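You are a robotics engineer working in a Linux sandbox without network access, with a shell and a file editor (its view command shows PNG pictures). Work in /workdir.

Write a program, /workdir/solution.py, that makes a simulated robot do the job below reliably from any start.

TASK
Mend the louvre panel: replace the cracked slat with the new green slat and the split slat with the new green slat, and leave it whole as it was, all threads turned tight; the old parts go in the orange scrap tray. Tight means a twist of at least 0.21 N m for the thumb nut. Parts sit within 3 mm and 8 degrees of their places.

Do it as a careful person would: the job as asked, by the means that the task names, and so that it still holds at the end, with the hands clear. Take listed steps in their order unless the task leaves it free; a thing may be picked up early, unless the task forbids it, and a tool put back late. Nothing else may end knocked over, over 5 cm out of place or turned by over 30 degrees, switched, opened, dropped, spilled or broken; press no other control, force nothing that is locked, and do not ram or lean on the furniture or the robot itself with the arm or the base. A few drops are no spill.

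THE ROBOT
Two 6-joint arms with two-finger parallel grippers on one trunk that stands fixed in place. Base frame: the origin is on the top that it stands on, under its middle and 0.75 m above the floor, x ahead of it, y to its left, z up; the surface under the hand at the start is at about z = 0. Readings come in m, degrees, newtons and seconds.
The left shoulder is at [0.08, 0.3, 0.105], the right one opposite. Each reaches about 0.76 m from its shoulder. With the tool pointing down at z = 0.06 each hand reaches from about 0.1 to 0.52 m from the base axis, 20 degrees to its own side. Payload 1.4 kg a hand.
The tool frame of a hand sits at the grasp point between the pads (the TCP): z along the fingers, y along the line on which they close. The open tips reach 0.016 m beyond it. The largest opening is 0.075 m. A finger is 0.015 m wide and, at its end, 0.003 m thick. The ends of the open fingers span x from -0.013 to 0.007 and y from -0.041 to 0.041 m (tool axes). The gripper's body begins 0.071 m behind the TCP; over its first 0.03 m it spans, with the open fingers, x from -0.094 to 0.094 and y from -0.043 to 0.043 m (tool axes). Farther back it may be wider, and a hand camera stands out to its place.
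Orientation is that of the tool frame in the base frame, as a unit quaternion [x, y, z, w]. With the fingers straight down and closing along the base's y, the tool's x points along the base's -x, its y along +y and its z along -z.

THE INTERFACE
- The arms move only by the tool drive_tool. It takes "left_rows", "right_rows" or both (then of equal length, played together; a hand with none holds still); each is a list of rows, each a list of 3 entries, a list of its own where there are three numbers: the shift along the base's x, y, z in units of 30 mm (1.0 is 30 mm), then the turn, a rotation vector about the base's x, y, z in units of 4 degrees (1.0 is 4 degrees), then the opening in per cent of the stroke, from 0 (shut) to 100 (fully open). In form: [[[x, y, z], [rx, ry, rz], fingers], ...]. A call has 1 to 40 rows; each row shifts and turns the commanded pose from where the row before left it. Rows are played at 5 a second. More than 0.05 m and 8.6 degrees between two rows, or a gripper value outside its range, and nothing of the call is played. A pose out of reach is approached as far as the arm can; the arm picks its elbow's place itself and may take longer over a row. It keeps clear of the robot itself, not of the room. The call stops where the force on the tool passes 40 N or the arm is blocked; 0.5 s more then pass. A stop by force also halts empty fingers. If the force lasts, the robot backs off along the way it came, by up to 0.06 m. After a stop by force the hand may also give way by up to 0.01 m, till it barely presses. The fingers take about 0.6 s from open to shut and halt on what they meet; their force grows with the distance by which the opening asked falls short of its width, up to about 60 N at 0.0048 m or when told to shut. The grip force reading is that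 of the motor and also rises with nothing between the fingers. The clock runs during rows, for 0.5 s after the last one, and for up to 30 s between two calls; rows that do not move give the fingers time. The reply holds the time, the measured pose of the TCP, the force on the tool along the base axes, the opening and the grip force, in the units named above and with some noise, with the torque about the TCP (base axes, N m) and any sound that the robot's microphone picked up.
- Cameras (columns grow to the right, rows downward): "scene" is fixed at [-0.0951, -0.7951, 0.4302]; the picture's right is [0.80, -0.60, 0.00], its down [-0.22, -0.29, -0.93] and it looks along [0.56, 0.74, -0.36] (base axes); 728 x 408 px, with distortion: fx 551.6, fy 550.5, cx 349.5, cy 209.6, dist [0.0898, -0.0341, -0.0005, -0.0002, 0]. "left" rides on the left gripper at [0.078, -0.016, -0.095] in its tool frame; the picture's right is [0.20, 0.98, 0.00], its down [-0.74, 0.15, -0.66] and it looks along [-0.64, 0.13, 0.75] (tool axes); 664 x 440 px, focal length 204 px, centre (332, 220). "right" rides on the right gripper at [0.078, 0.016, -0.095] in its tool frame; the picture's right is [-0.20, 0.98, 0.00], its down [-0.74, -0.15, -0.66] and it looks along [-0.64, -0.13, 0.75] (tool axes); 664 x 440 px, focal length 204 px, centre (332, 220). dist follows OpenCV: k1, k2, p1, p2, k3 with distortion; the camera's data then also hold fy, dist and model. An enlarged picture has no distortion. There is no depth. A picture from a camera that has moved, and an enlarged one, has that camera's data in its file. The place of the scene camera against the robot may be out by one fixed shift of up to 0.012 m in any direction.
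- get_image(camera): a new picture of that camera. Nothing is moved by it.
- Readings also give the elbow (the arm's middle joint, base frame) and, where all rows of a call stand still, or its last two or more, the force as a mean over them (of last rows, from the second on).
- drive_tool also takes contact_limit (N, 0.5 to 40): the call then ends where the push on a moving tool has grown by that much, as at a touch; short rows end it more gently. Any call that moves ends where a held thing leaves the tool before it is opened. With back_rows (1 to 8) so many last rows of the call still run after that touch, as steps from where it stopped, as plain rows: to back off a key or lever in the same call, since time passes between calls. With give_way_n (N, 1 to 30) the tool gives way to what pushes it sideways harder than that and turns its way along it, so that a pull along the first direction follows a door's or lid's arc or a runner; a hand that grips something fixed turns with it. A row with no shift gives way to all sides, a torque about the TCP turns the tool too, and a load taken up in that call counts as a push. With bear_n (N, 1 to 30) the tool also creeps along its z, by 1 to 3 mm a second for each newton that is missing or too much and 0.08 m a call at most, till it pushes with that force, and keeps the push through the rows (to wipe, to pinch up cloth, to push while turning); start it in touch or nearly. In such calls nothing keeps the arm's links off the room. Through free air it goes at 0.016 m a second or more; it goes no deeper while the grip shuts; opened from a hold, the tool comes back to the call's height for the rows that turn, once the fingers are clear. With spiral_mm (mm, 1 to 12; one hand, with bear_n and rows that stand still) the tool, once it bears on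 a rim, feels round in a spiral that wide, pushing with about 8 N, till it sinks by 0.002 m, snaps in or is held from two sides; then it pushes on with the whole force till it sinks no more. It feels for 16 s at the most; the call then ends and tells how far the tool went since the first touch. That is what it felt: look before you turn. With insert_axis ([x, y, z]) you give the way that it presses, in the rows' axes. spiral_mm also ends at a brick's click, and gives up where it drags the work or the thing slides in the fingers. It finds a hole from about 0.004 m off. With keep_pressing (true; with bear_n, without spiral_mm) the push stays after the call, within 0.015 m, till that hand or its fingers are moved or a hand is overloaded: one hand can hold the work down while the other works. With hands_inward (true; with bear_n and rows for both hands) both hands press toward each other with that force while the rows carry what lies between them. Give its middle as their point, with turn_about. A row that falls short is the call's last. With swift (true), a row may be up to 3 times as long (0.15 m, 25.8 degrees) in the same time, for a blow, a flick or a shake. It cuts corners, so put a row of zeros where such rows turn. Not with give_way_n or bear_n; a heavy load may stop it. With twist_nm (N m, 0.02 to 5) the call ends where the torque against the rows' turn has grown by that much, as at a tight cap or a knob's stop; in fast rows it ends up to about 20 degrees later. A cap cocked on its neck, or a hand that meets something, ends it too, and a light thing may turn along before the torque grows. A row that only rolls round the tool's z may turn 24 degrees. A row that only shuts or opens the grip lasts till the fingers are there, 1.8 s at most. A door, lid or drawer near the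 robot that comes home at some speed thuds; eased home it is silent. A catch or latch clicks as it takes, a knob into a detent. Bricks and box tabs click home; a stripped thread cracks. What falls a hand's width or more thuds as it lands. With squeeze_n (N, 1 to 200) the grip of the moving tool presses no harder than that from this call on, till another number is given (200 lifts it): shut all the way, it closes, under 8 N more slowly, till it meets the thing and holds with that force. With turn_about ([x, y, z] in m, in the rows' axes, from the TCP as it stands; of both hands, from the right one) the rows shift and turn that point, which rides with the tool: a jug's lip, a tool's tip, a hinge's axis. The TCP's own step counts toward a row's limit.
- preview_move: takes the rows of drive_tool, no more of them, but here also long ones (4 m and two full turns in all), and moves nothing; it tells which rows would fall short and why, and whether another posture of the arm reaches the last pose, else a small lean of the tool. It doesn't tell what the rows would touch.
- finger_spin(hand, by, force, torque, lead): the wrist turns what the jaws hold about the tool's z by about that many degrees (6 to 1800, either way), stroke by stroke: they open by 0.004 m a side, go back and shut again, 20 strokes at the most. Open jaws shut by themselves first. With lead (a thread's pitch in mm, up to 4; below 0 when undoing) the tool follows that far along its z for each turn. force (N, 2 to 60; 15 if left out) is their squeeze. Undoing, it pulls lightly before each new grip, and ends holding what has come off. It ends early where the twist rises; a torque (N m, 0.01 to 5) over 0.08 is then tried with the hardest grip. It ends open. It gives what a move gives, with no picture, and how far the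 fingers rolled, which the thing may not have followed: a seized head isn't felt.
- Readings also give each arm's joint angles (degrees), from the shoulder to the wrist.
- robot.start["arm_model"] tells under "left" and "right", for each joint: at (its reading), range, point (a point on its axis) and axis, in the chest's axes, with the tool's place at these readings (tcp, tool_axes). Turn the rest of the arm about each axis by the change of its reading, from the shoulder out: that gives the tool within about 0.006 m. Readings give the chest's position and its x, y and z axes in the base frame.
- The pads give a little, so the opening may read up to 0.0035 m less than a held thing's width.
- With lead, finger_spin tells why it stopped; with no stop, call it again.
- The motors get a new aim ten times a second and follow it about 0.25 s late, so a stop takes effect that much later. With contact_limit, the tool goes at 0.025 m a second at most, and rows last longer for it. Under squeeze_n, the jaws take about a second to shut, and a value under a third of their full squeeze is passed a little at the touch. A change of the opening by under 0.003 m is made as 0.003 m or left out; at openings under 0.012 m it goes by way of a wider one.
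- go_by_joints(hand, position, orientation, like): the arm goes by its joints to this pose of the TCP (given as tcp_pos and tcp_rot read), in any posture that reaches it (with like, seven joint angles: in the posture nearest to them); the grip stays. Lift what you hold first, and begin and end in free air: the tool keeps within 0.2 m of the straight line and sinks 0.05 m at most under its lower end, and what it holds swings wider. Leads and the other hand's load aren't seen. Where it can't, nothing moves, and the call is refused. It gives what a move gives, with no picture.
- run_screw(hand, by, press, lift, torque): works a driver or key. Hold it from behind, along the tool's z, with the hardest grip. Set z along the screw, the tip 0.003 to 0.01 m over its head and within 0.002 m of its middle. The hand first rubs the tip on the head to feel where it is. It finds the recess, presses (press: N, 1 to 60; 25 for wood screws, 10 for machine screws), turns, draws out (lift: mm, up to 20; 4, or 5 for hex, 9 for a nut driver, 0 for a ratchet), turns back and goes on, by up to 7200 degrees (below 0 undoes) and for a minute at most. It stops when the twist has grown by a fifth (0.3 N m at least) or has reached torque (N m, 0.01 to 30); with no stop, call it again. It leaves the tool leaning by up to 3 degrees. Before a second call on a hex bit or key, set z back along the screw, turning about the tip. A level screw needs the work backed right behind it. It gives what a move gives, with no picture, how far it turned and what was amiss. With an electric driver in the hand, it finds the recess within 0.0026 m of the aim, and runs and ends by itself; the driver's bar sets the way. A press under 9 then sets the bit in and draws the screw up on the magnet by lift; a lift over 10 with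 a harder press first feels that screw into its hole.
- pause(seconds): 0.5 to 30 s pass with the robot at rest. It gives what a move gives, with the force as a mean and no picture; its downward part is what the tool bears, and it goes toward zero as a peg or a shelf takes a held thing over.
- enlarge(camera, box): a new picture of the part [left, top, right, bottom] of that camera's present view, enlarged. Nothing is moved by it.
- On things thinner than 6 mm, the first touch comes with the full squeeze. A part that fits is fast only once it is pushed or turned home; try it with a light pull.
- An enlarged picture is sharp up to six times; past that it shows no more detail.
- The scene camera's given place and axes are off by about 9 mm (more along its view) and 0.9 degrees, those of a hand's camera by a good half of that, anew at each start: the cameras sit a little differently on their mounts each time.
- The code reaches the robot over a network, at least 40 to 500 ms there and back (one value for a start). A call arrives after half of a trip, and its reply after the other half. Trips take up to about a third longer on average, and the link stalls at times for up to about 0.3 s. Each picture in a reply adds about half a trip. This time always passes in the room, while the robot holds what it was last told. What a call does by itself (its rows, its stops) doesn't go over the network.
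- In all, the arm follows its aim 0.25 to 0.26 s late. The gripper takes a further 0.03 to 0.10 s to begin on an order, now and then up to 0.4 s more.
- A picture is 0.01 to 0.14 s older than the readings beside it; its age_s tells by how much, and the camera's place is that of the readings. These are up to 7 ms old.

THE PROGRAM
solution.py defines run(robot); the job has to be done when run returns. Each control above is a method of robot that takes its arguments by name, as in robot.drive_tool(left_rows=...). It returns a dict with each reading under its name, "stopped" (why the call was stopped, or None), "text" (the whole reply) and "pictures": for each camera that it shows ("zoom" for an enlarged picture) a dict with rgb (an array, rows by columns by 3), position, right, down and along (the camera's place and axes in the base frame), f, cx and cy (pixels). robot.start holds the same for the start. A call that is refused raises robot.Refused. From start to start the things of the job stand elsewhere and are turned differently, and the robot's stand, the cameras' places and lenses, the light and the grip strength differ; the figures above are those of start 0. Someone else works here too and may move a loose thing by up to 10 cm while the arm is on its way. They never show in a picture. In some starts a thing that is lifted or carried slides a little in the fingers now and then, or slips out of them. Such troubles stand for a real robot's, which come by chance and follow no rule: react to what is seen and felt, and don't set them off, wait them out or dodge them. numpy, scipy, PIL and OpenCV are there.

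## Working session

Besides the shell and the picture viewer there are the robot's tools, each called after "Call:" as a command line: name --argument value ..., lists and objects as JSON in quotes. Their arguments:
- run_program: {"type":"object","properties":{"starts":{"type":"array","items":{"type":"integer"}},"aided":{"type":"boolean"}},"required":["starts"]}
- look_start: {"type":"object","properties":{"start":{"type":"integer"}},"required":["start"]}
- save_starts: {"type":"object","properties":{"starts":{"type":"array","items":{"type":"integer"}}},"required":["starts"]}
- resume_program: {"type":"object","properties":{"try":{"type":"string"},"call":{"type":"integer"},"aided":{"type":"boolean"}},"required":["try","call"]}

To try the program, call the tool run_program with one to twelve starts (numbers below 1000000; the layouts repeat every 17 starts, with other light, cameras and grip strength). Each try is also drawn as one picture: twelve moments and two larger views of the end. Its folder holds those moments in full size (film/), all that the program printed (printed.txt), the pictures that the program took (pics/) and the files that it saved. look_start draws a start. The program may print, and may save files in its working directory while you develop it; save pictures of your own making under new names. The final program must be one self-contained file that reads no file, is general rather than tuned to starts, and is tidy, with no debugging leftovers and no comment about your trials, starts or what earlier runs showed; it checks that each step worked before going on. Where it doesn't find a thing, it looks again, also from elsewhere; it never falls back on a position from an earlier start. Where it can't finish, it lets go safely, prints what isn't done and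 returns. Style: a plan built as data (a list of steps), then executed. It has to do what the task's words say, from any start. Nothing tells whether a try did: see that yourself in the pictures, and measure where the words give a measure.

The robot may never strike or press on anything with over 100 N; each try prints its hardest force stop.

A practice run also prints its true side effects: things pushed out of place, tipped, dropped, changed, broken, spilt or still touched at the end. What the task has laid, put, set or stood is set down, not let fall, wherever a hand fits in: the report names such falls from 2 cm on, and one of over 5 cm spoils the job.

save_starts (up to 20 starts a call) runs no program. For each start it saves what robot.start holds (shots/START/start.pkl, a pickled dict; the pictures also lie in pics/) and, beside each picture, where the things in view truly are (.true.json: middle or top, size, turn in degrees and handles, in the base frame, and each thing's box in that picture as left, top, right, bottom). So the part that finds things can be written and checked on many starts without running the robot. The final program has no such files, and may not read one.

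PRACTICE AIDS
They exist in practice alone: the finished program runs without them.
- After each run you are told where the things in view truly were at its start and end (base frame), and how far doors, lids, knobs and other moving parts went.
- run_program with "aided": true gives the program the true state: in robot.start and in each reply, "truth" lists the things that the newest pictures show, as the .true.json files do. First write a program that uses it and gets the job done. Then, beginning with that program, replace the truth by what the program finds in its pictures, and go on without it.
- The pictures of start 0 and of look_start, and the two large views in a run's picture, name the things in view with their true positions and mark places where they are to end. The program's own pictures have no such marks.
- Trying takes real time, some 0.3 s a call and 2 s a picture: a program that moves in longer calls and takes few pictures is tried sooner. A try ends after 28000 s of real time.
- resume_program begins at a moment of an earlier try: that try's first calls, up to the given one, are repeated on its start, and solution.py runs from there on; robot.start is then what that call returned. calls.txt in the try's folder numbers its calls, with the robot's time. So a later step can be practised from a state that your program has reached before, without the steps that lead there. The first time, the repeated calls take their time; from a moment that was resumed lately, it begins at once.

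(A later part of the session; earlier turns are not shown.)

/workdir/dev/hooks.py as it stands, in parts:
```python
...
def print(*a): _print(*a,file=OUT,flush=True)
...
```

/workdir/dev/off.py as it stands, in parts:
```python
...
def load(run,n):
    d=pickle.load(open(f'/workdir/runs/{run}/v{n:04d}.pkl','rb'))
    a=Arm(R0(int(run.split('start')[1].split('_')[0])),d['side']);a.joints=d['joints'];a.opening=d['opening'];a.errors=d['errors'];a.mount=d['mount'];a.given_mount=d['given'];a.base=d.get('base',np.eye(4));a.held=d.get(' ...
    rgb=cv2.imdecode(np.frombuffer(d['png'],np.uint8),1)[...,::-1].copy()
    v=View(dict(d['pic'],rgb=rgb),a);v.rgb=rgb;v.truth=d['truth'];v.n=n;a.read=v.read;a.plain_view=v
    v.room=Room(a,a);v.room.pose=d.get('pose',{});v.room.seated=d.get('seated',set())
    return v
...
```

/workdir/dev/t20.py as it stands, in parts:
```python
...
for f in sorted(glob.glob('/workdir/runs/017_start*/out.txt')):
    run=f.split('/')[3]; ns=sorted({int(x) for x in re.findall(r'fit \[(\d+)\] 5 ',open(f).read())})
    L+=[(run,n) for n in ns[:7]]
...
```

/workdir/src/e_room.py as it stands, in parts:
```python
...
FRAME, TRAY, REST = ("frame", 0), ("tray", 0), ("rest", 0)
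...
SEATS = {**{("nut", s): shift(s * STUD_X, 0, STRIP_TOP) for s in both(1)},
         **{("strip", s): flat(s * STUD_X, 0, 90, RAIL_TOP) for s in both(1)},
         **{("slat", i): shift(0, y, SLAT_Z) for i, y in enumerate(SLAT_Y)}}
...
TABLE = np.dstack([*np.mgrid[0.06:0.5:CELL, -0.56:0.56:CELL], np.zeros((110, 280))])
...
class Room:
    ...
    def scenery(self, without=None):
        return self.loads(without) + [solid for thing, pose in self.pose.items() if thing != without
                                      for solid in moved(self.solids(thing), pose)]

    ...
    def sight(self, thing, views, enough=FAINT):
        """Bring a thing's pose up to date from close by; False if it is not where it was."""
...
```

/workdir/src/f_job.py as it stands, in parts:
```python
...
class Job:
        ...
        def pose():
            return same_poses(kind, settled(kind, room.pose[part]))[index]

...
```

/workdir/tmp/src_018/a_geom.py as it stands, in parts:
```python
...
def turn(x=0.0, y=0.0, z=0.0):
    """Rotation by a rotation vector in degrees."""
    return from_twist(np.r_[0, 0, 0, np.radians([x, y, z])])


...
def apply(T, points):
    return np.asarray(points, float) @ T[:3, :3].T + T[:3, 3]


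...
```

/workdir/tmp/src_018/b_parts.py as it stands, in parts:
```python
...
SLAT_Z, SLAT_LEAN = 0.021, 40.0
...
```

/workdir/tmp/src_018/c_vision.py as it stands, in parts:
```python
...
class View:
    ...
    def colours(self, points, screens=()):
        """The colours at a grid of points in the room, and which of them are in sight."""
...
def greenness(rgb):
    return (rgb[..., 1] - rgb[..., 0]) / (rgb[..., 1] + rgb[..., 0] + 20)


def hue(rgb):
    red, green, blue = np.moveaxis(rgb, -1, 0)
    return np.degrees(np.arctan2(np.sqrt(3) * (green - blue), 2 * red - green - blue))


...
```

```bash
cd /workdir && cat dev/off.py dev/show.py dev/hooks.py dev/ed.py mk.py dev/drops.py; cut -c1-200 runs/019_start47/out.txt | head -50
```

```text
"""offline helpers: load the sources and saved views"""
import glob,pickle,sys
src=''.join(open(f).read() for f in sorted(glob.glob('/workdir/src/*.py')))
exec(compile(src,'src','exec'))
np.set_printoptions(precision=4,suppress=True,linewidth=170)
class R0:
    def __init__(s,n): s.start=pickle.load(open(f'/workdir/shots/{n%17}/start.pkl','rb'))
def load(run,n):
    d=pickle.load(open(f'/workdir/runs/{run}/v{n:04d}.pkl','rb'))
    a=Arm(R0(int(run.split('start')[1].split('_')[0])),d['side']);a.joints=d['joints'];a.opening=d['opening'];a.errors=d['errors'];a.mount=d['mount'];a.given_mount=d['given'];a.base=d.get('base',np.eye(4));a.held=d.get('held');a.in_hand=d.get('in_hand')
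    rgb=cv2.imdecode(np.frombuffer(d['png'],np.uint8),1)[...,::-1].copy()
    v=View(dict(d['pic'],rgb=rgb),a);v.rgb=rgb;v.truth=d['truth'];v.n=n;a.read=v.read;a.plain_view=v
    v.room=Room(a,a);v.room.pose=d.get('pose',{});v.room.seated=d.get('seated',set())
    return v
def fmt(T):
    t=to_twist(T); return '[%.1f %.1f %.1f | %.2f %.2f %.2f]'%(*(t[:3]*1000),*np.degrees(t[3:]))
def fmt6(t): return '[%.1f %.1f %.1f | %.2f %.2f %.2f]'%(*(t[:3]*1000),*np.degrees(t[3:]))
def overlay(view,solids,pose,others=(),sc=2,im=None):
    if im is None: im=cv2.resize(view.rgb,None,fx=sc,fy=sc,interpolation=cv2.INTER_CUBIC)
    _,px,_,g=model_edges(view,solids,others,pose)
    for (u,v),s in zip(px*sc,g): cv2.circle(im,(int(u),int(v)),1 if sc>1 else 0,(255,255,255) if s else (255,0,255),-1)
    return im
def save(f,im): cv2.imwrite(f,np.ascontiguousarray(im[...,::-1]))
def grid(ims,cols):
    ims=list(ims)
    while len(ims)%cols: ims.append(ims[0]*0)
    return np.vstack([np.hstack(ims[i:i+cols]) for i in range(0,len(ims),cols)])
def whole(nuts=(-1,1),strips=(-1,1),slats=range(6)):
    S=frame_solids()
    for i in slats: S+=moved(slat_solids(),shift(0,SLAT_Y[i],SLAT_Z))
    for s in strips: S+=moved(strip_solids(),shift(s*STUD_X,0,RAIL_TOP))
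    for s in nuts: S+=moved(nut_solids(),shift(s*STUD_X,0,STRIP_TOP))
    return S
def rectify(v,F,cx,cy,z,half=.022,res=.0001,ticks=True):
    s=np.arange(-half,half,res)
    Y,X=np.meshgrid(cy-s,cx-s)   # up = +X, left = +Y
    P=apply(inv(v.camera)@F,np.dstack([X,Y,np.full_like(X,z)]))
    im=cv2.remap(v.rgb,np.float32(v.pixels(P)-.5),None,cv2.INTER_CUBIC)
    im=np.uint8(np.clip((im/255.)**.8*255,0,255))
    if ticks:
        for m in range(int((cx-half)*1000)+1,int((cx+half)*1000)+1):
            r=int(round((cx+half-m/1000)/res))
            cv2.line(im,(0,r),(12 if m%5==0 else 5,r),(255,255,255),1)
            if m%5==0:
                cv2.putText(im,str(m),(14,r+4),0,.35,(255,255,0),1)
                for n in range(int((cy-half)*1000)+1,int((cy+half)*1000)+1):
                    if n%5==0: cv2.circle(im,(int(round((cy+half-n/1000)/res)),r),1,(255,0,255),-1)
        for n in range(int((cy-half)*1000)+1,int((cy+half)*1000)+1):
            c=int(round((cy+half-n/1000)/res))
            cv2.line(im,(c,0),(c,12 if n%5==0 else 5),(255,255,255),1)
            if n%5==0: cv2.putText(im,str(n),(c-10,24),0,.35,(255,255,0),1)
    return im
"""show.py run cols n n ...: tile fit overlays (f####) or plain views"""
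exec(open('/workdir/dev/off.py').read())
run=sys.argv[1]; ims=[]
for a in sys.argv[3:]:
    fs=sorted(glob.glob(f'/workdir/runs/{run}/f{int(a.rstrip("v")):04d}_*.jpg'))
    im=cv2.imread(fs[0])[...,::-1] if fs and not a.endswith('v') else load(run,int(a.rstrip('v'))).rgb
    w=1400//int(sys.argv[2]); ims.append(cv2.resize(np.ascontiguousarray(im),(w,w*440//664),interpolation=cv2.INTER_AREA))
save('/workdir/tmp/a.png',grid(ims,int(sys.argv[2])))
import pickle, time
np.set_printoptions(precision=4,suppress=True,linewidth=170)
DEV={'n':0,'truth':None,'calls':0}
LOG=open('log.txt','w'); OUT=open('out.txt','w'); _print=print
def print(*a): _print(*a,file=OUT,flush=True)
class Spy:
    def __init__(s,robot):
        s._r=robot; s.start=dict(robot.start); s.start['pictures']={**{k:dict(position=[0,0,0],right=[1,0,0],down=[0,1,0],along=[0,0,1]) for k in('left','right')},**s.start.get('pictures',{})}; DEV['last']=s.start; DEV['clock']=s.start['clock']; s.Refused=robot.Refused; DEV['truth']=robot.start.get('truth')
    def __getattr__(s,k):
        f=getattr(s._r,k)
        def g(**a):
            r=f(**a); DEV['calls']+=1
            if r.get('truth'): DEV['truth']=r['truth']
            if 'clock' in r: DEV['clock']=r['clock']
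            skip=('left_','right_','clock','chest','taken','right joints','left joints')
            ls=[l for l in r['text'].split('\n') if not l.startswith(skip) and 'f, cx and cy' not in l and l.strip()]
            ls=[l.replace('the force on the tool changed by as much as was asked; the commanded pose now lies on the row\'s line, as far along as the tool got','TOUCH') for l in ls]
            if k=='drive_tool':
                sd='right' if 'right_rows' in a else 'left'
                LOG.write('#%d t=%.1f %s n=%d %s pos %s F %s T %s open %.1f grip %.0f %s\n'%(DEV['calls'],r['clock'],sd,len(a[sd+'_rows']),{x:y for x,y in a.items() if 'rows' not in x},np.round(np.array(r[sd+'_tcp_pos'])*1000,1),r[sd+'_ft_force'],r[sd+'_torque'],r[sd+'_opening']*1000,r[sd+'_grasp_force'],' | '.join(ls))); LOG.flush()
            if ls: print('   #%d %s %s'%(DEV['calls'],k,' | '.join(ls)[:500]))
            if k in('get_image','enlarge'): DEV['rgb']=list(r['pictures'].values())[0]['rgb']
            DEV['last']=r
            return r
        return g
_vinit=View.__init__
def _vi(self,picture,arm):
    _vinit(self,picture,arm); self.n=DEV['calls']; self.truth=DEV['truth']
    d=dict(png=cv2.imencode('.png',np.asarray(picture['rgb'])[...,::-1])[1].tobytes(),pic={k:v for k,v in picture.items() if k!='rgb'},side=arm.side,joints=arm.joints,opening=arm.opening,errors=arm.errors,mount=arm.mount,given=arm.given_mount,base=arm.base,truth=DEV['truth'],held=arm.held,in_hand=arm.in_hand,pose=dict(DEV['job'].room.pose),seated=set(DEV['job'].room.seated))
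    d['astray']=dict(DEV['job'].room.astray); pickle.dump(d,open('v%04d.pkl'%self.n,'wb'))
View.__init__=_vi
def fmt(T):
    t=to_twist(T); return '[%.1f %.1f %.1f | %.2f %.2f %.2f]'%(*(t[:3]*1000),*np.degrees(t[3:]))
def fmt6(t): return '[%.1f %.1f %.1f | %.2f %.2f %.2f]'%(*(t[:3]*1000),*np.degrees(t[3:]))
def truth(name):
    return [(t['centre'],t['yaw'],t['tilt']) for t in (DEV['truth'] or []) if name in t['name'] and 'centre' in t]
def overlay(view,solids,pose,others=(),sc=2):
    im=cv2.resize(np.uint8(view.image),None,fx=sc,fy=sc,interpolation=cv2.INTER_CUBIC)
    _,px,_,g=model_edges(view,solids,others,pose)
    for (u,v),s in zip(px*sc,g): cv2.circle(im,(int(u),int(v)),1,(255,255,255) if s else (255,0,255),-1)
    return im
_fit=fit
def fit(views,solids,guess,spread,others=(),*a,**k):
    pose,share=_fit(views,solids,guess,spread,others,*a,**k)
    if DEV.get('quiet'): return pose,share
    print('   fit',[v.n for v in views],len(solids),fmt(pose),'moved',fmt(inv(guess)@pose),'%.2f'%share)
    for v in views:
        DEV['n']+=1
        cv2.imwrite('f%04d_%03d.jpg'%(v.n,DEV['n']),overlay(v,solids,pose,others)[...,::-1],[1,85])
    return pose,share
_seek=seek
def seek(views,solids,tell,guesses,spread,others):
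    DEV['quiet']=True; pose,share,sup=_seek(views,solids,tell,guesses,spread,others); DEV['quiet']=False
    pickle.dump(([v.n for v in views],[s.__dict__ for s in solids],tell.__name__,guesses,spread,[s.__dict__ for s in others],pose),open('s%04d.pkl'%views[-1].n,'wb'))
    for v in views:
        DEV['n']+=1
        cv2.imwrite('f%04d_%03d_seek.jpg'%(v.n,DEV['n']),overlay(v,solids,pose,others)[...,::-1],[1,85])
    return pose,share,sup
G,B,V,A,R,J,P=['/workdir/src/'+n+'.py' for n in('a_geom','b_parts','c_vision','d_arm','e_room','f_job','g_plan')]
def sub(f,a,b):
    s=open(f).read(); assert s.count(a)==1,(s.count(a),a); open(f,'w').write(s.replace(a,b))
def between(f,a,b,new):
    s=open(f).read(); assert s.count(a)==1,(s.count(a),a); i=s.index(a); j=s.index(b,i); open(f,'w').write(s[:i]+new+s[j:])
"""mk.py [run call] [last=N] [extra.py]: build a development solution.py;  mk.py final: the finished one"""
import sys,glob,base64,ast,re
a=sys.argv[1:]; s=''.join(open(f).read() for f in sorted(glob.glob('src/*.py')))
if a==['final']:
    s=''.join(l for l in s.splitlines(True) if not l.strip().startswith('print("DEV'))
    assert 'DEV' not in s
else:
    last=[x for x in a if x.startswith('last=')]; extra=[x for x in a if x.endswith('.py')]; a=[x for x in a if x not in last+extra]
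    res=(int(a[1]),base64.b64encode(open(f'runs/{a[0]}/state_{int(a[1]):04d}.pkl','rb').read()).decode()) if a else None
    s+='\n'+open('dev/hooks.py').read()+''.join(open(f).read() for f in extra)+f'RESUME={res!r}\nLAST={last[0][5:] if last else None}\n'+open('dev/run.py').read()
ast.parse(s); open('solution.py','w').write(s)
# practice only: open the fingers on the way, to try the recovery
_drive=Arm.drive
DROP={'rng':None,'left':None,'key':None,'count':{}}
DROP_P=0.45; DROP_SHARE=0.7
def _dropping(self,rows,**options):
    if DROP['rng'] is None:
        st=self.robot.start; DROP['rng']=np.random.default_rng(int(abs(st['left_tcp_pos'][0])*1e4+abs(st['right_tcp_pos'][2])*1e7+abs(st['left_tcp_pos'][2])*1e9))
        DROP['on']=DROP['rng'].random()<DROP_SHARE; print('DROPS',DROP['on']); _print('drops',DROP['on'])
    rng=DROP['rng']
    if not self.held:
        if DROP['key'] and DROP['key'][0]==self.side: DROP['key']=None
    elif DROP['on']:
        if DROP['key'] is None:
            DROP['key']=(self.side,self.held); k=(DEV['step'],self.side)
            DROP['left']=rng.integers(4,{'nut':34,'strip':48,'slat':50}[self.held[0]]) if rng.random()<DROP_P and k not in DROP['count'] else 1e9
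            DROP['count'][k]=1
        if len(rows)>=4 and len(rows)!=21:
            if DROP['left']<len(rows):
                n=max(1,int(DROP['left'])); DROP['left']=1e9; held,self.held=self.held,None
                _drive(self,rows[:n]+[self.row(fingers=100*(self.opening+.008)/STROKE)]*4)
                self.held=held; print('DROPPED',held,fmt(self.tool@self.in_hand),'in frame',fmt(inv(DEV['job'].frame)@self.tool@self.in_hand),'#%d'%DEV['calls'])
                self.opening=0
                if DEV.get('dry'): DEV['dry']()
                return _drive(self,[self.row()]*2)
            DROP['left']-=len(rows)
    return _drive(self,rows,**options)
Arm.drive=_dropping
=== step 0 calibrate the right arm: call 0, clock 0, real 0
DROPS True
   fit [3] 56 [312.6 -174.0 -2.0 | -1.71 -0.83 -13.55] moved [2.2 2.5 -2.0 | -1.61 -1.00 -1.55] 0.71
   fit [3] 56 [285.8 -187.9 -2.4 | -3.96 2.49 -13.46] moved [2.1 3.6 -2.4 | -4.19 2.06 -1.47] 0.70
   fit [3] 56 [339.3 -160.1 0.4 | 0.54 -4.11 -13.62] moved [-0.8 0.7 0.4 | 0.96 -4.02 -1.62] 0.71
   fit [3] 56 [324.1 -196.2 -0.9 | -5.00 -3.06 -13.81] moved [1.3 4.1 -0.9 | -4.65 -3.56 -1.82] 0.71
   fit [3] 56 [301.0 -151.8 -1.5 | 1.60 1.43 -13.27] moved [0.6 -2.8 -1.5 | 1.44 1.59 -1.27] 0.70
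   fit [3] 56 [297.4 -210.1 -1.2 | -7.25 0.25 -13.59] moved [0.7 8.2 -1.2 | -7.22 -0.51 -1.61] 0.71
   fit [3] 56 [274.3 -165.8 -1.9 | -0.66 4.73 -13.34] moved [3.0 1.9 -1.9 | -1.15 4.63 -1.35] 0.70
   fit [3] 56 [350.7 -182.4 1.6 | -2.75 -6.37 -14.02] moved [0.9 3.0 1.6 | -1.84 -6.67 1.96] 0.71
   fit [3] 56 [327.7 -138.0 0.9 | 3.82 -1.87 -13.21] moved [0.6 -3.9 0.9 | 3.99 -1.46 -1.21] 0.71
   fit [13] 56 [302.6 -164.4 0.6 | -0.25 -0.17 -13.86] moved [-0.0 0.1 0.6 | -0.23 -0.19 -0.14] 0.96
   fit [15] 56 [300.4 -165.2 1.9 | 0.03 0.00 -14.07] moved [-0.6 -0.6 1.9 | 0.02 0.00 0.01] 0.55
   fit [17] 56 [301.5 -163.9 -0.3 | -0.50 -0.21 -13.89] moved [-0.4 0.2 -0.3 | -0.47 -0.27 -0.21] 0.89
   fit [19] 56 [301.9 -162.8 -1.0 | -0.18 -0.11 -13.52] moved [-0.5 0.8 -1.0 | -0.16 -0.13 -0.06] 0.94
   fit [21] 56 [300.5 -159.7 -0.3 | 0.22 0.22 -13.21] moved [-2.1 3.1 -0.3 | 0.20 0.25 0.01] 0.59
   fit [23] 56 [300.0 -165.3 -3.1 | -0.73 0.56 -13.17] moved [-1.3 -2.6 -3.1 | -0.78 0.47 -0.05] 0.80
   fit [25] 56 [302.4 -162.1 0.5 | 0.36 0.03 -12.98] moved [-0.0 1.4 0.5 | 0.35 0.07 0.07] 0.64
DEV 8 0.8773402109095831 [-0.21  0.06  0.14 -0.47 -2.09 -0.83 -0.09  0.04  0.    0.12  0.15 -0.07] [6.7 -1.0 -2.8 | -0.08 0.02 0.20]
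=== step 1 find the damaged slats: call 25, clock 46, real 62
   fit [27] 56 [302.3 -162.1 0.2 | 0.30 0.05 -12.94] moved [-0.3 1.4 0.2 | 0.29 0.09 0.15] 0.82
DEV [0.    0.015 0.    0.    0.009 0.   ]
   fit [29] 56 [302.7 -163.2 0.4 | 0.20 0.02 -13.08] moved [0.6 -0.9 0.4 | 0.20 0.05 -0.14] 0.90
DEV [0.    0.005 0.    0.    0.002 0.   ]
   fit [31] 56 [301.8 -161.3 0.4 | 0.42 0.06 -12.95] moved [-1.3 1.6 0.4 | 0.41 0.10 0.14] 0.90
DEV [0.    0.002 0.    0.    0.    0.   ]
TROUBLE the two damaged slats cannot be told from the others #31
   fit [33] 56 [302.6 -162.8 0.4 | 0.34 0.00 -13.14] moved [1.1 -1.2 0.4 | 0.34 0.04 -0.19] 0.90
DEV [0.    0.008 0.    0.    0.    0.   ]
   fit [35] 56 [302.6 -163.5 0.0 | 0.24 0.12 -13.12] moved [0.2 -0.7 0.0 | 0.23 0.15 0.01] 0.88
DEV [0.    0.004 0.    0.    0.001 0.   ]
   fit [37] 56 [302.1 -161.5 0.4 | 0.45 0.02 -12.92] moved [-1.0 1.8 0.4 | 0.44 0.07 0.20] 0.95
DEV [0.    0.001 0.    0.    0.    0.   ]
TROUBLE the two damaged slats cannot be told from the others #37
   fit [39] 56 [303.0 -162.7 0.3 | 0.32 0.02 -13.11] moved [1.2 -0.9 0.3 | 0.31 0.06 -0.18] 0.85
DEV [0.    0.009 0.    0.    0.017 0.   ]
   fit [41] 56 [302.8 -163.4 0.3 | 0.19 0.08 -13.10] moved [-0.1 -0.7 0.3 | 0.18 0.10 0.01] 0.89
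DEV [0.    0.    0.    0.    0.001 0.   ]
   fit [43] 56 [302.0 -161.5 0.5 | 0.44 0.08 -12.93] moved [-1.2 1.6 0.5 | 0.43 0.13 0.17] 0.90
DEV [0.    0.002 0.    0.    0.    0.   ]
TROUBLE the two damaged slats cannot be told from the others #43
   fit [45] 56 [302.8 -162.8 0.5 | 0.37 -0.00 -13.12] moved [1.1 -1.1 0.5 | 0.36 0.04 -0.19] 0.85
DEV [0.    0.003 0.    0.    0.    0.   ]
   fit [47] 56 [302.7 -163.2 0.2 | 0.23 0.06 -13.08] moved [-0.1 -0.4 0.2 | 0.22 0.08 0.04] 0.87
DEV [0.    0.002 0.    0.    0.    0.   ]
   fit [49] 56 [301.7 -161.6 0.5 | 0.42 0.06 -12.92] moved [-1.3 1.4 0.5 | 0.41 0.11 0.16] 0.94
DEV [0.    0.003 0.    0.    0.    0.   ]
TROUBLE the two damaged slats cannot be told from the others #49
   fit [51] 56 [302.7 -162.8 0.3 | 0.32 0.03 -13.13] moved [1.2 -0.9 0.3 | 0.31 0.07 -0.21] 0.83
DEV [0.    0.013 0.    0.    0.002 0.   ]
```

```bash
cd /workdir && for d in runs/01[679]_start*; do echo -n "$d "; awk '/=== step 1 /,/=== step 2 /' $d/out.txt | grep -A1 -m1 ' fit ' | cut -c1-60 | tr '\n' ' ' | sed 's/56 .*DEV/DEV/'; echo; done; python3 dev/show.py 019_start47 2 27v 29v
```

```text
runs/016_start20    fit [26] 58 [343.8 -159.2 -0.1 | 0.33 0.27 -1.98] moved [ DEV [0.    0.298 0.    0.    0.301 0.   ] 
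runs/016_start21    fit [26] 58 [333.2 -175.3 -0.2 | 0.22 0.21 -1.04] moved [ DEV [0.    0.317 0.    0.    0.294 0.   ] 
runs/016_start22    fit [26] 58 [325.3 -173.4 0.3 | 0.11 0.19 -9.80] moved [- DEV [0.    0.318 0.    0.    0.317 0.   ] 
runs/016_start23    fit [26] 58 [356.0 -182.2 0.1 | -0.06 0.18 -5.84] moved [ DEV [0.    0.32  0.    0.    0.306 0.   ] 
runs/016_start25    fit [26] 58 [340.2 -192.6 -0.6 | 0.43 0.20 -2.84] moved [ DEV [0.    0.345 0.    0.    0.341 0.   ] 
runs/016_start26    fit [26] 58 [354.8 -170.4 0.2 | 0.40 0.23 10.32] moved [- DEV [0.    0.351 0.    0.    0.349 0.   ] 
runs/016_start27    fit [26] 58 [297.9 -165.4 0.3 | 0.07 0.19 -13.78] moved [ DEV [0.    0.334 0.    0.    0.346 0.   ] 
runs/016_start28    fit [26] 58 [342.7 -170.4 0.0 | 0.41 0.23 -6.84] moved [- DEV [0.   0.27 0.   0.   0.24 0.  ] 
runs/016_start29    fit [26] 58 [342.9 -194.8 -0.2 | 0.43 0.08 -2.55] moved [ DEV [0.    0.323 0.    0.    0.317 0.   ] 
runs/016_start30    fit [26] 58 [302.1 -160.2 -0.5 | 0.67 0.12 -12.69] moved  DEV [0.    0.308 0.    0.    0.301 0.   ] 
runs/016_start31    fit [26] 58 [358.2 -188.1 0.5 | 0.30 -0.11 5.94] moved [0 DEV [0.    0.313 0.    0.    0.29  0.   ] 
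runs/016_start33    fit [26] 58 [360.3 -180.7 0.2 | 0.05 -0.12 -5.40] moved [ DEV [0.    0.321 0.    0.    0.309 0.   ] 
runs/017_start34    fit [27] 60 [349.5 -161.1 0.4 | 0.33 -0.14 6.86] moved [0 DEV [0.    0.321 0.    0.    0.301 0.   ] 
runs/017_start35    fit [27] 60 [369.6 -179.3 0.7 | 0.17 -0.03 -0.68] moved [ DEV [0.    0.374 0.    0.    0.393 0.   ] 
runs/017_start36    fit [27] 60 [345.4 -174.1 0.2 | 0.42 -0.00 2.02] moved [- DEV [0.    0.299 0.    0.    0.291 0.   ] 
runs/017_start37    fit [26] 60 [341.7 -162.2 0.3 | 0.07 -0.03 -2.47] moved [ DEV [0.    0.302 0.    0.    0.28  0.   ] 
runs/017_start38    fit [27] 60 [334.3 -175.3 -0.3 | 0.22 0.16 -1.18] moved [ DEV [0.    0.354 0.    0.    0.358 0.   ] 
runs/017_start39    fit [27] 60 [325.7 -173.8 0.2 | 0.20 0.07 -10.03] moved [ DEV [0.    0.369 0.    0.    0.375 0.   ] 
runs/017_start40    fit [27] 60 [357.1 -182.4 0.1 | 0.08 0.31 -5.89] moved [- DEV [0.    0.303 0.    0.    0.299 0.   ] 
runs/017_start41    fit [27] 60 [340.5 -166.0 0.3 | 0.43 -0.10 -12.25] moved  DEV [0.    0.298 0.    0.    0.294 0.   ] 
runs/017_start42    fit [27] 60 [339.6 -191.7 -0.1 | 0.16 0.13 -2.64] moved [ DEV [0.    0.303 0.    0.    0.296 0.   ] 
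runs/017_start43    fit [33] 60 [354.3 -170.9 0.7 | 0.14 -0.11 10.21] moved [ DEV [0.    0.279 0.    0.    0.275 0.   ] 
runs/017_start44    fit [27] 60 [297.5 -166.2 0.2 | 0.02 0.18 -13.95] moved [ DEV [0.    0.291 0.    0.    0.286 0.   ] 
runs/017_start46    fit [27] 60 [341.6 -194.2 0.3 | 0.28 0.15 -2.41] moved [- DEV [0.    0.321 0.    0.    0.304 0.   ] 
runs/019_start2    fit [27] DEV [0.    0.333 0.    0.    0.317 0.   ] 
runs/019_start34    fit [27] DEV [0.    0.32  0.    0.    0.302 0.   ] 
runs/019_start35    fit [27] DEV [0.    0.373 0.    0.    0.394 0.   ] 
runs/019_start37    fit [27] DEV [0.    0.305 0.    0.    0.277 0.   ] 
runs/019_start39    fit [27] DEV [0.    0.37  0.    0.    0.374 0.   ] 
runs/019_start41    fit [27] DEV [0.    0.301 0.    0.    0.295 0.   ] 
runs/019_start42    fit [27] DEV [0.    0.298 0.    0.    0.296 0.   ] 
runs/019_start44    fit [27] DEV [0.    0.291 0.    0.    0.285 0.   ] 
runs/019_start46    fit [27] DEV [0.    0.312 0.    0.    0.304 0.   ] 
runs/019_start47    fit [27] DEV [0.    0.015 0.    0.    0.009 0.   ] 
runs/019_start48    fit [27] DEV [0.    0.305 0.    0.    0.28  0.   ] 
runs/019_start7    fit [27] DEV [0.    0.31  0.    0.    0.306 0.   ] 
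```

View /workdir/tmp/a.png

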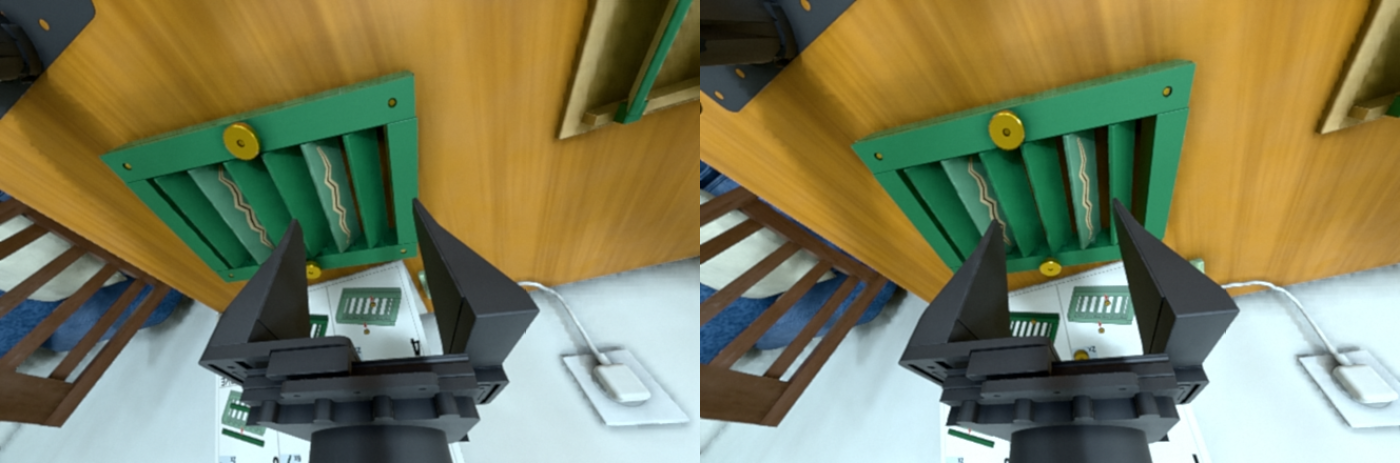

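```bash
cd /workdir && cat > dev/t27.py <<'E'
exec(open('/workdir/dev/off.py').read())
import re
x, z = np.mgrid[-0.06:0.06:0.002, -0.012:0.0141:0.001]
face = apply(turn(x=SLAT_LEAN), np.dstack([x, np.full_like(x, 0.0032), z]))
for d in sorted(glob.glob('runs/01[679]_start*')):
    t=open(d+'/out.txt').read(); t=t[t.index('=== step 1 '):]
    ns=[int(n) for n in re.findall(r'fit \[(\d+)\]',t)[:(3 if d.endswith('47') else 1)]]
    for n in ns:
        v=load(d[5:],n); r=v.room; r.sight(FRAME,[v])
        g=[]
        for i in range(6):
            c,s=v.colours(apply(r.pose[FRAME]@SEATS['slat',i],face),r.scenery()); g.append(greenness(c[s]))
        sound=np.median(np.concatenate(g))
        c,s=v.colours(TABLE,r.scenery()); tb=np.median(c[s],0)
        print(d[5:],n,'%.2f'%sound,np.round([np.mean(a<sound/3) for a in g],2),np.round([np.median(a) for a in g],2),tb.round(),'%.2f %.0f'%(greenness(tb),hue(tb)))
E
python3 dev/t27.py
```

```text
016_start20 26 0.54 [0.   0.5  0.   0.   0.59 0.  ] [0.54 0.18 0.57 0.58 0.12 0.6 ] [121.  78.  17.] -0.20 36
016_start21 26 0.43 [0.   0.49 0.   0.   0.56 0.  ] [0.42 0.15 0.46 0.48 0.12 0.5 ] [164. 109.  39.] -0.19 34
016_start22 26 0.51 [0.   0.49 0.   0.   0.59 0.  ] [0.51 0.18 0.53 0.56 0.12 0.59] [128.  82.  16.] -0.20 36
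016_start23 26 0.47 [0.   0.5  0.   0.   0.59 0.  ] [0.47 0.16 0.49 0.51 0.12 0.54] [166. 108.  34.] -0.20 34
016_start25 26 0.46 [0.   0.51 0.   0.   0.62 0.  ] [0.46 0.15 0.49 0.51 0.1  0.54] [163. 102.  27.] -0.21 34
016_start26 26 0.46 [0.   0.51 0.   0.   0.62 0.  ] [0.44 0.14 0.5  0.52 0.09 0.55] [138.  85.  20.] -0.22 33
016_start27 26 0.51 [0.   0.5  0.   0.   0.67 0.  ] [0.51 0.17 0.54 0.56 0.1  0.58] [120.  76.  18.] -0.21 34
016_start28 26 0.56 [0.   0.47 0.   0.   0.53 0.  ] [0.55 0.22 0.58 0.6  0.17 0.62] [120.  81.  19.] -0.18 38
016_start29 26 0.55 [0.   0.46 0.   0.   0.51 0.  ] [0.53 0.24 0.57 0.59 0.18 0.61] [116.  72.  12.] -0.21 35
016_start30 26 0.53 [0.   0.45 0.   0.   0.53 0.  ] [0.51 0.22 0.54 0.57 0.16 0.6 ] [143.  93.  21.] -0.20 36
016_start31 26 0.49 [0.   0.47 0.   0.   0.54 0.  ] [0.47 0.19 0.52 0.54 0.14 0.57] [140.  92.  21.] -0.19 36
016_start33 26 0.53 [0.   0.47 0.   0.   0.53 0.  ] [0.52 0.21 0.55 0.57 0.16 0.59] [112.  71.  10.] -0.20 37
017_start34 27 0.47 [0.   0.49 0.   0.   0.54 0.  ] [0.45 0.17 0.48 0.51 0.14 0.55] [136.  87.  21.] -0.20 35
017_start35 27 0.46 [0.   0.52 0.   0.   0.69 0.  ] [0.44 0.13 0.48 0.5  0.08 0.54] [127.  74.  13.] -0.24 32
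017_start36 27 0.48 [0.   0.46 0.   0.   0.52 0.  ] [0.47 0.19 0.5  0.52 0.15 0.55] [152.  98.  28.] -0.20 34
017_start37 26 0.46 [0.   0.46 0.   0.   0.5  0.  ] [0.44 0.18 0.49 0.51 0.16 0.55] [143.  93.  31.] -0.19 34
017_start38 27 0.50 [0.   0.53 0.   0.   0.63 0.  ] [0.49 0.14 0.51 0.55 0.09 0.57] [134.  82.  17.] -0.22 34
017_start39 27 0.47 [0.   0.5  0.   0.   0.57 0.  ] [0.43 0.16 0.5  0.53 0.1  0.57] [129.  77.  12.] -0.23 34
017_start40 27 0.53 [0.   0.48 0.   0.   0.55 0.  ] [0.52 0.2  0.54 0.57 0.14 0.6 ] [126.  82.  16.] -0.19 37
017_start41 27 0.50 [0.   0.48 0.   0.   0.56 0.  ] [0.5  0.18 0.52 0.54 0.14 0.58] [164. 107.  31.] -0.20 35
017_start42 27 0.50 [0.   0.48 0.   0.   0.56 0.  ] [0.49 0.18 0.51 0.55 0.13 0.56] [139.  90.  24.] -0.20 35
017_start43 33 0.53 [0.   0.48 0.   0.   0.55 0.  ] [0.52 0.2  0.56 0.57 0.14 0.6 ] [128.  84.  21.] -0.19 36
017_start44 27 0.56 [0.   0.44 0.   0.   0.48 0.  ] [0.56 0.26 0.58 0.59 0.21 0.62] [110.  70.  13.] -0.20 36
017_start46 27 0.53 [0.   0.46 0.   0.   0.52 0.  ] [0.52 0.21 0.55 0.57 0.16 0.6 ] [126.  79.  18.] -0.21 34
019_start2 27 0.46 [0.   0.49 0.   0.   0.56 0.  ] [0.45 0.16 0.48 0.51 0.12 0.54] [147.  93.  26.] -0.21 33
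019_start34 27 0.47 [0.   0.49 0.   0.   0.54 0.  ] [0.45 0.17 0.48 0.51 0.14 0.55] [136.  87.  21.] -0.20 35
019_start35 27 0.46 [0.   0.53 0.   0.   0.69 0.  ] [0.44 0.13 0.48 0.5  0.08 0.54] [128.  74.  13.] -0.24 32
019_start37 27 0.46 [0.   0.46 0.   0.   0.5  0.  ] [0.44 0.18 0.48 0.51 0.16 0.55] [141.  91.  31.] -0.19 33
019_start39 27 0.47 [0.   0.5  0.   0.   0.58 0.  ] [0.44 0.16 0.5  0.53 0.11 0.57] [127.  75.  11.] -0.23 34
019_start41 27 0.50 [0.   0.47 0.   0.   0.55 0.  ] [0.5  0.19 0.51 0.55 0.14 0.58] [154. 100.  29.] -0.20 35
019_start42 27 0.50 [0.   0.48 0.   0.   0.56 0.  ] [0.49 0.18 0.52 0.55 0.13 0.57] [138.  90.  24.] -0.20 35
019_start44 27 0.56 [0.   0.44 0.   0.   0.47 0.  ] [0.56 0.27 0.57 0.59 0.21 0.62] [110.  70.  13.] -0.20 36
019_start46 27 0.53 [0.   0.46 0.   0.   0.52 0.  ] [0.52 0.21 0.55 0.57 0.16 0.6 ] [126.  79.  18.] -0.21 35
019_start47 27 0.57 [0.   0.44 0.   0.   0.5  0.  ] [0.57 0.24 0.59 0.61 0.19 0.63] [143. 110.  43.] -0.12 41
019_start47 29 0.57 [0.   0.45 0.   0.   0.56 0.  ] [0.59 0.24 0.62 0.61 0.16 0.58] [159. 123.  47.] -0.12 42
019_start47 31 0.55 [0.   0.39 0.   0.   0.45 0.  ] [0.54 0.27 0.57 0.57 0.22 0.63] [153. 118.  45.] -0.12 41
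019_start48 27 0.50 [0.   0.48 0.   0.   0.55 0.  ] [0.49 0.19 0.52 0.53 0.14 0.57] [140.  92.  24.] -0.19 36
019_start7 27 0.50 [0.   0.51 0.   0.   0.6  0.  ] [0.49 0.16 0.51 0.55 0.11 0.58] [144.  95.  27.] -0.19 35
```

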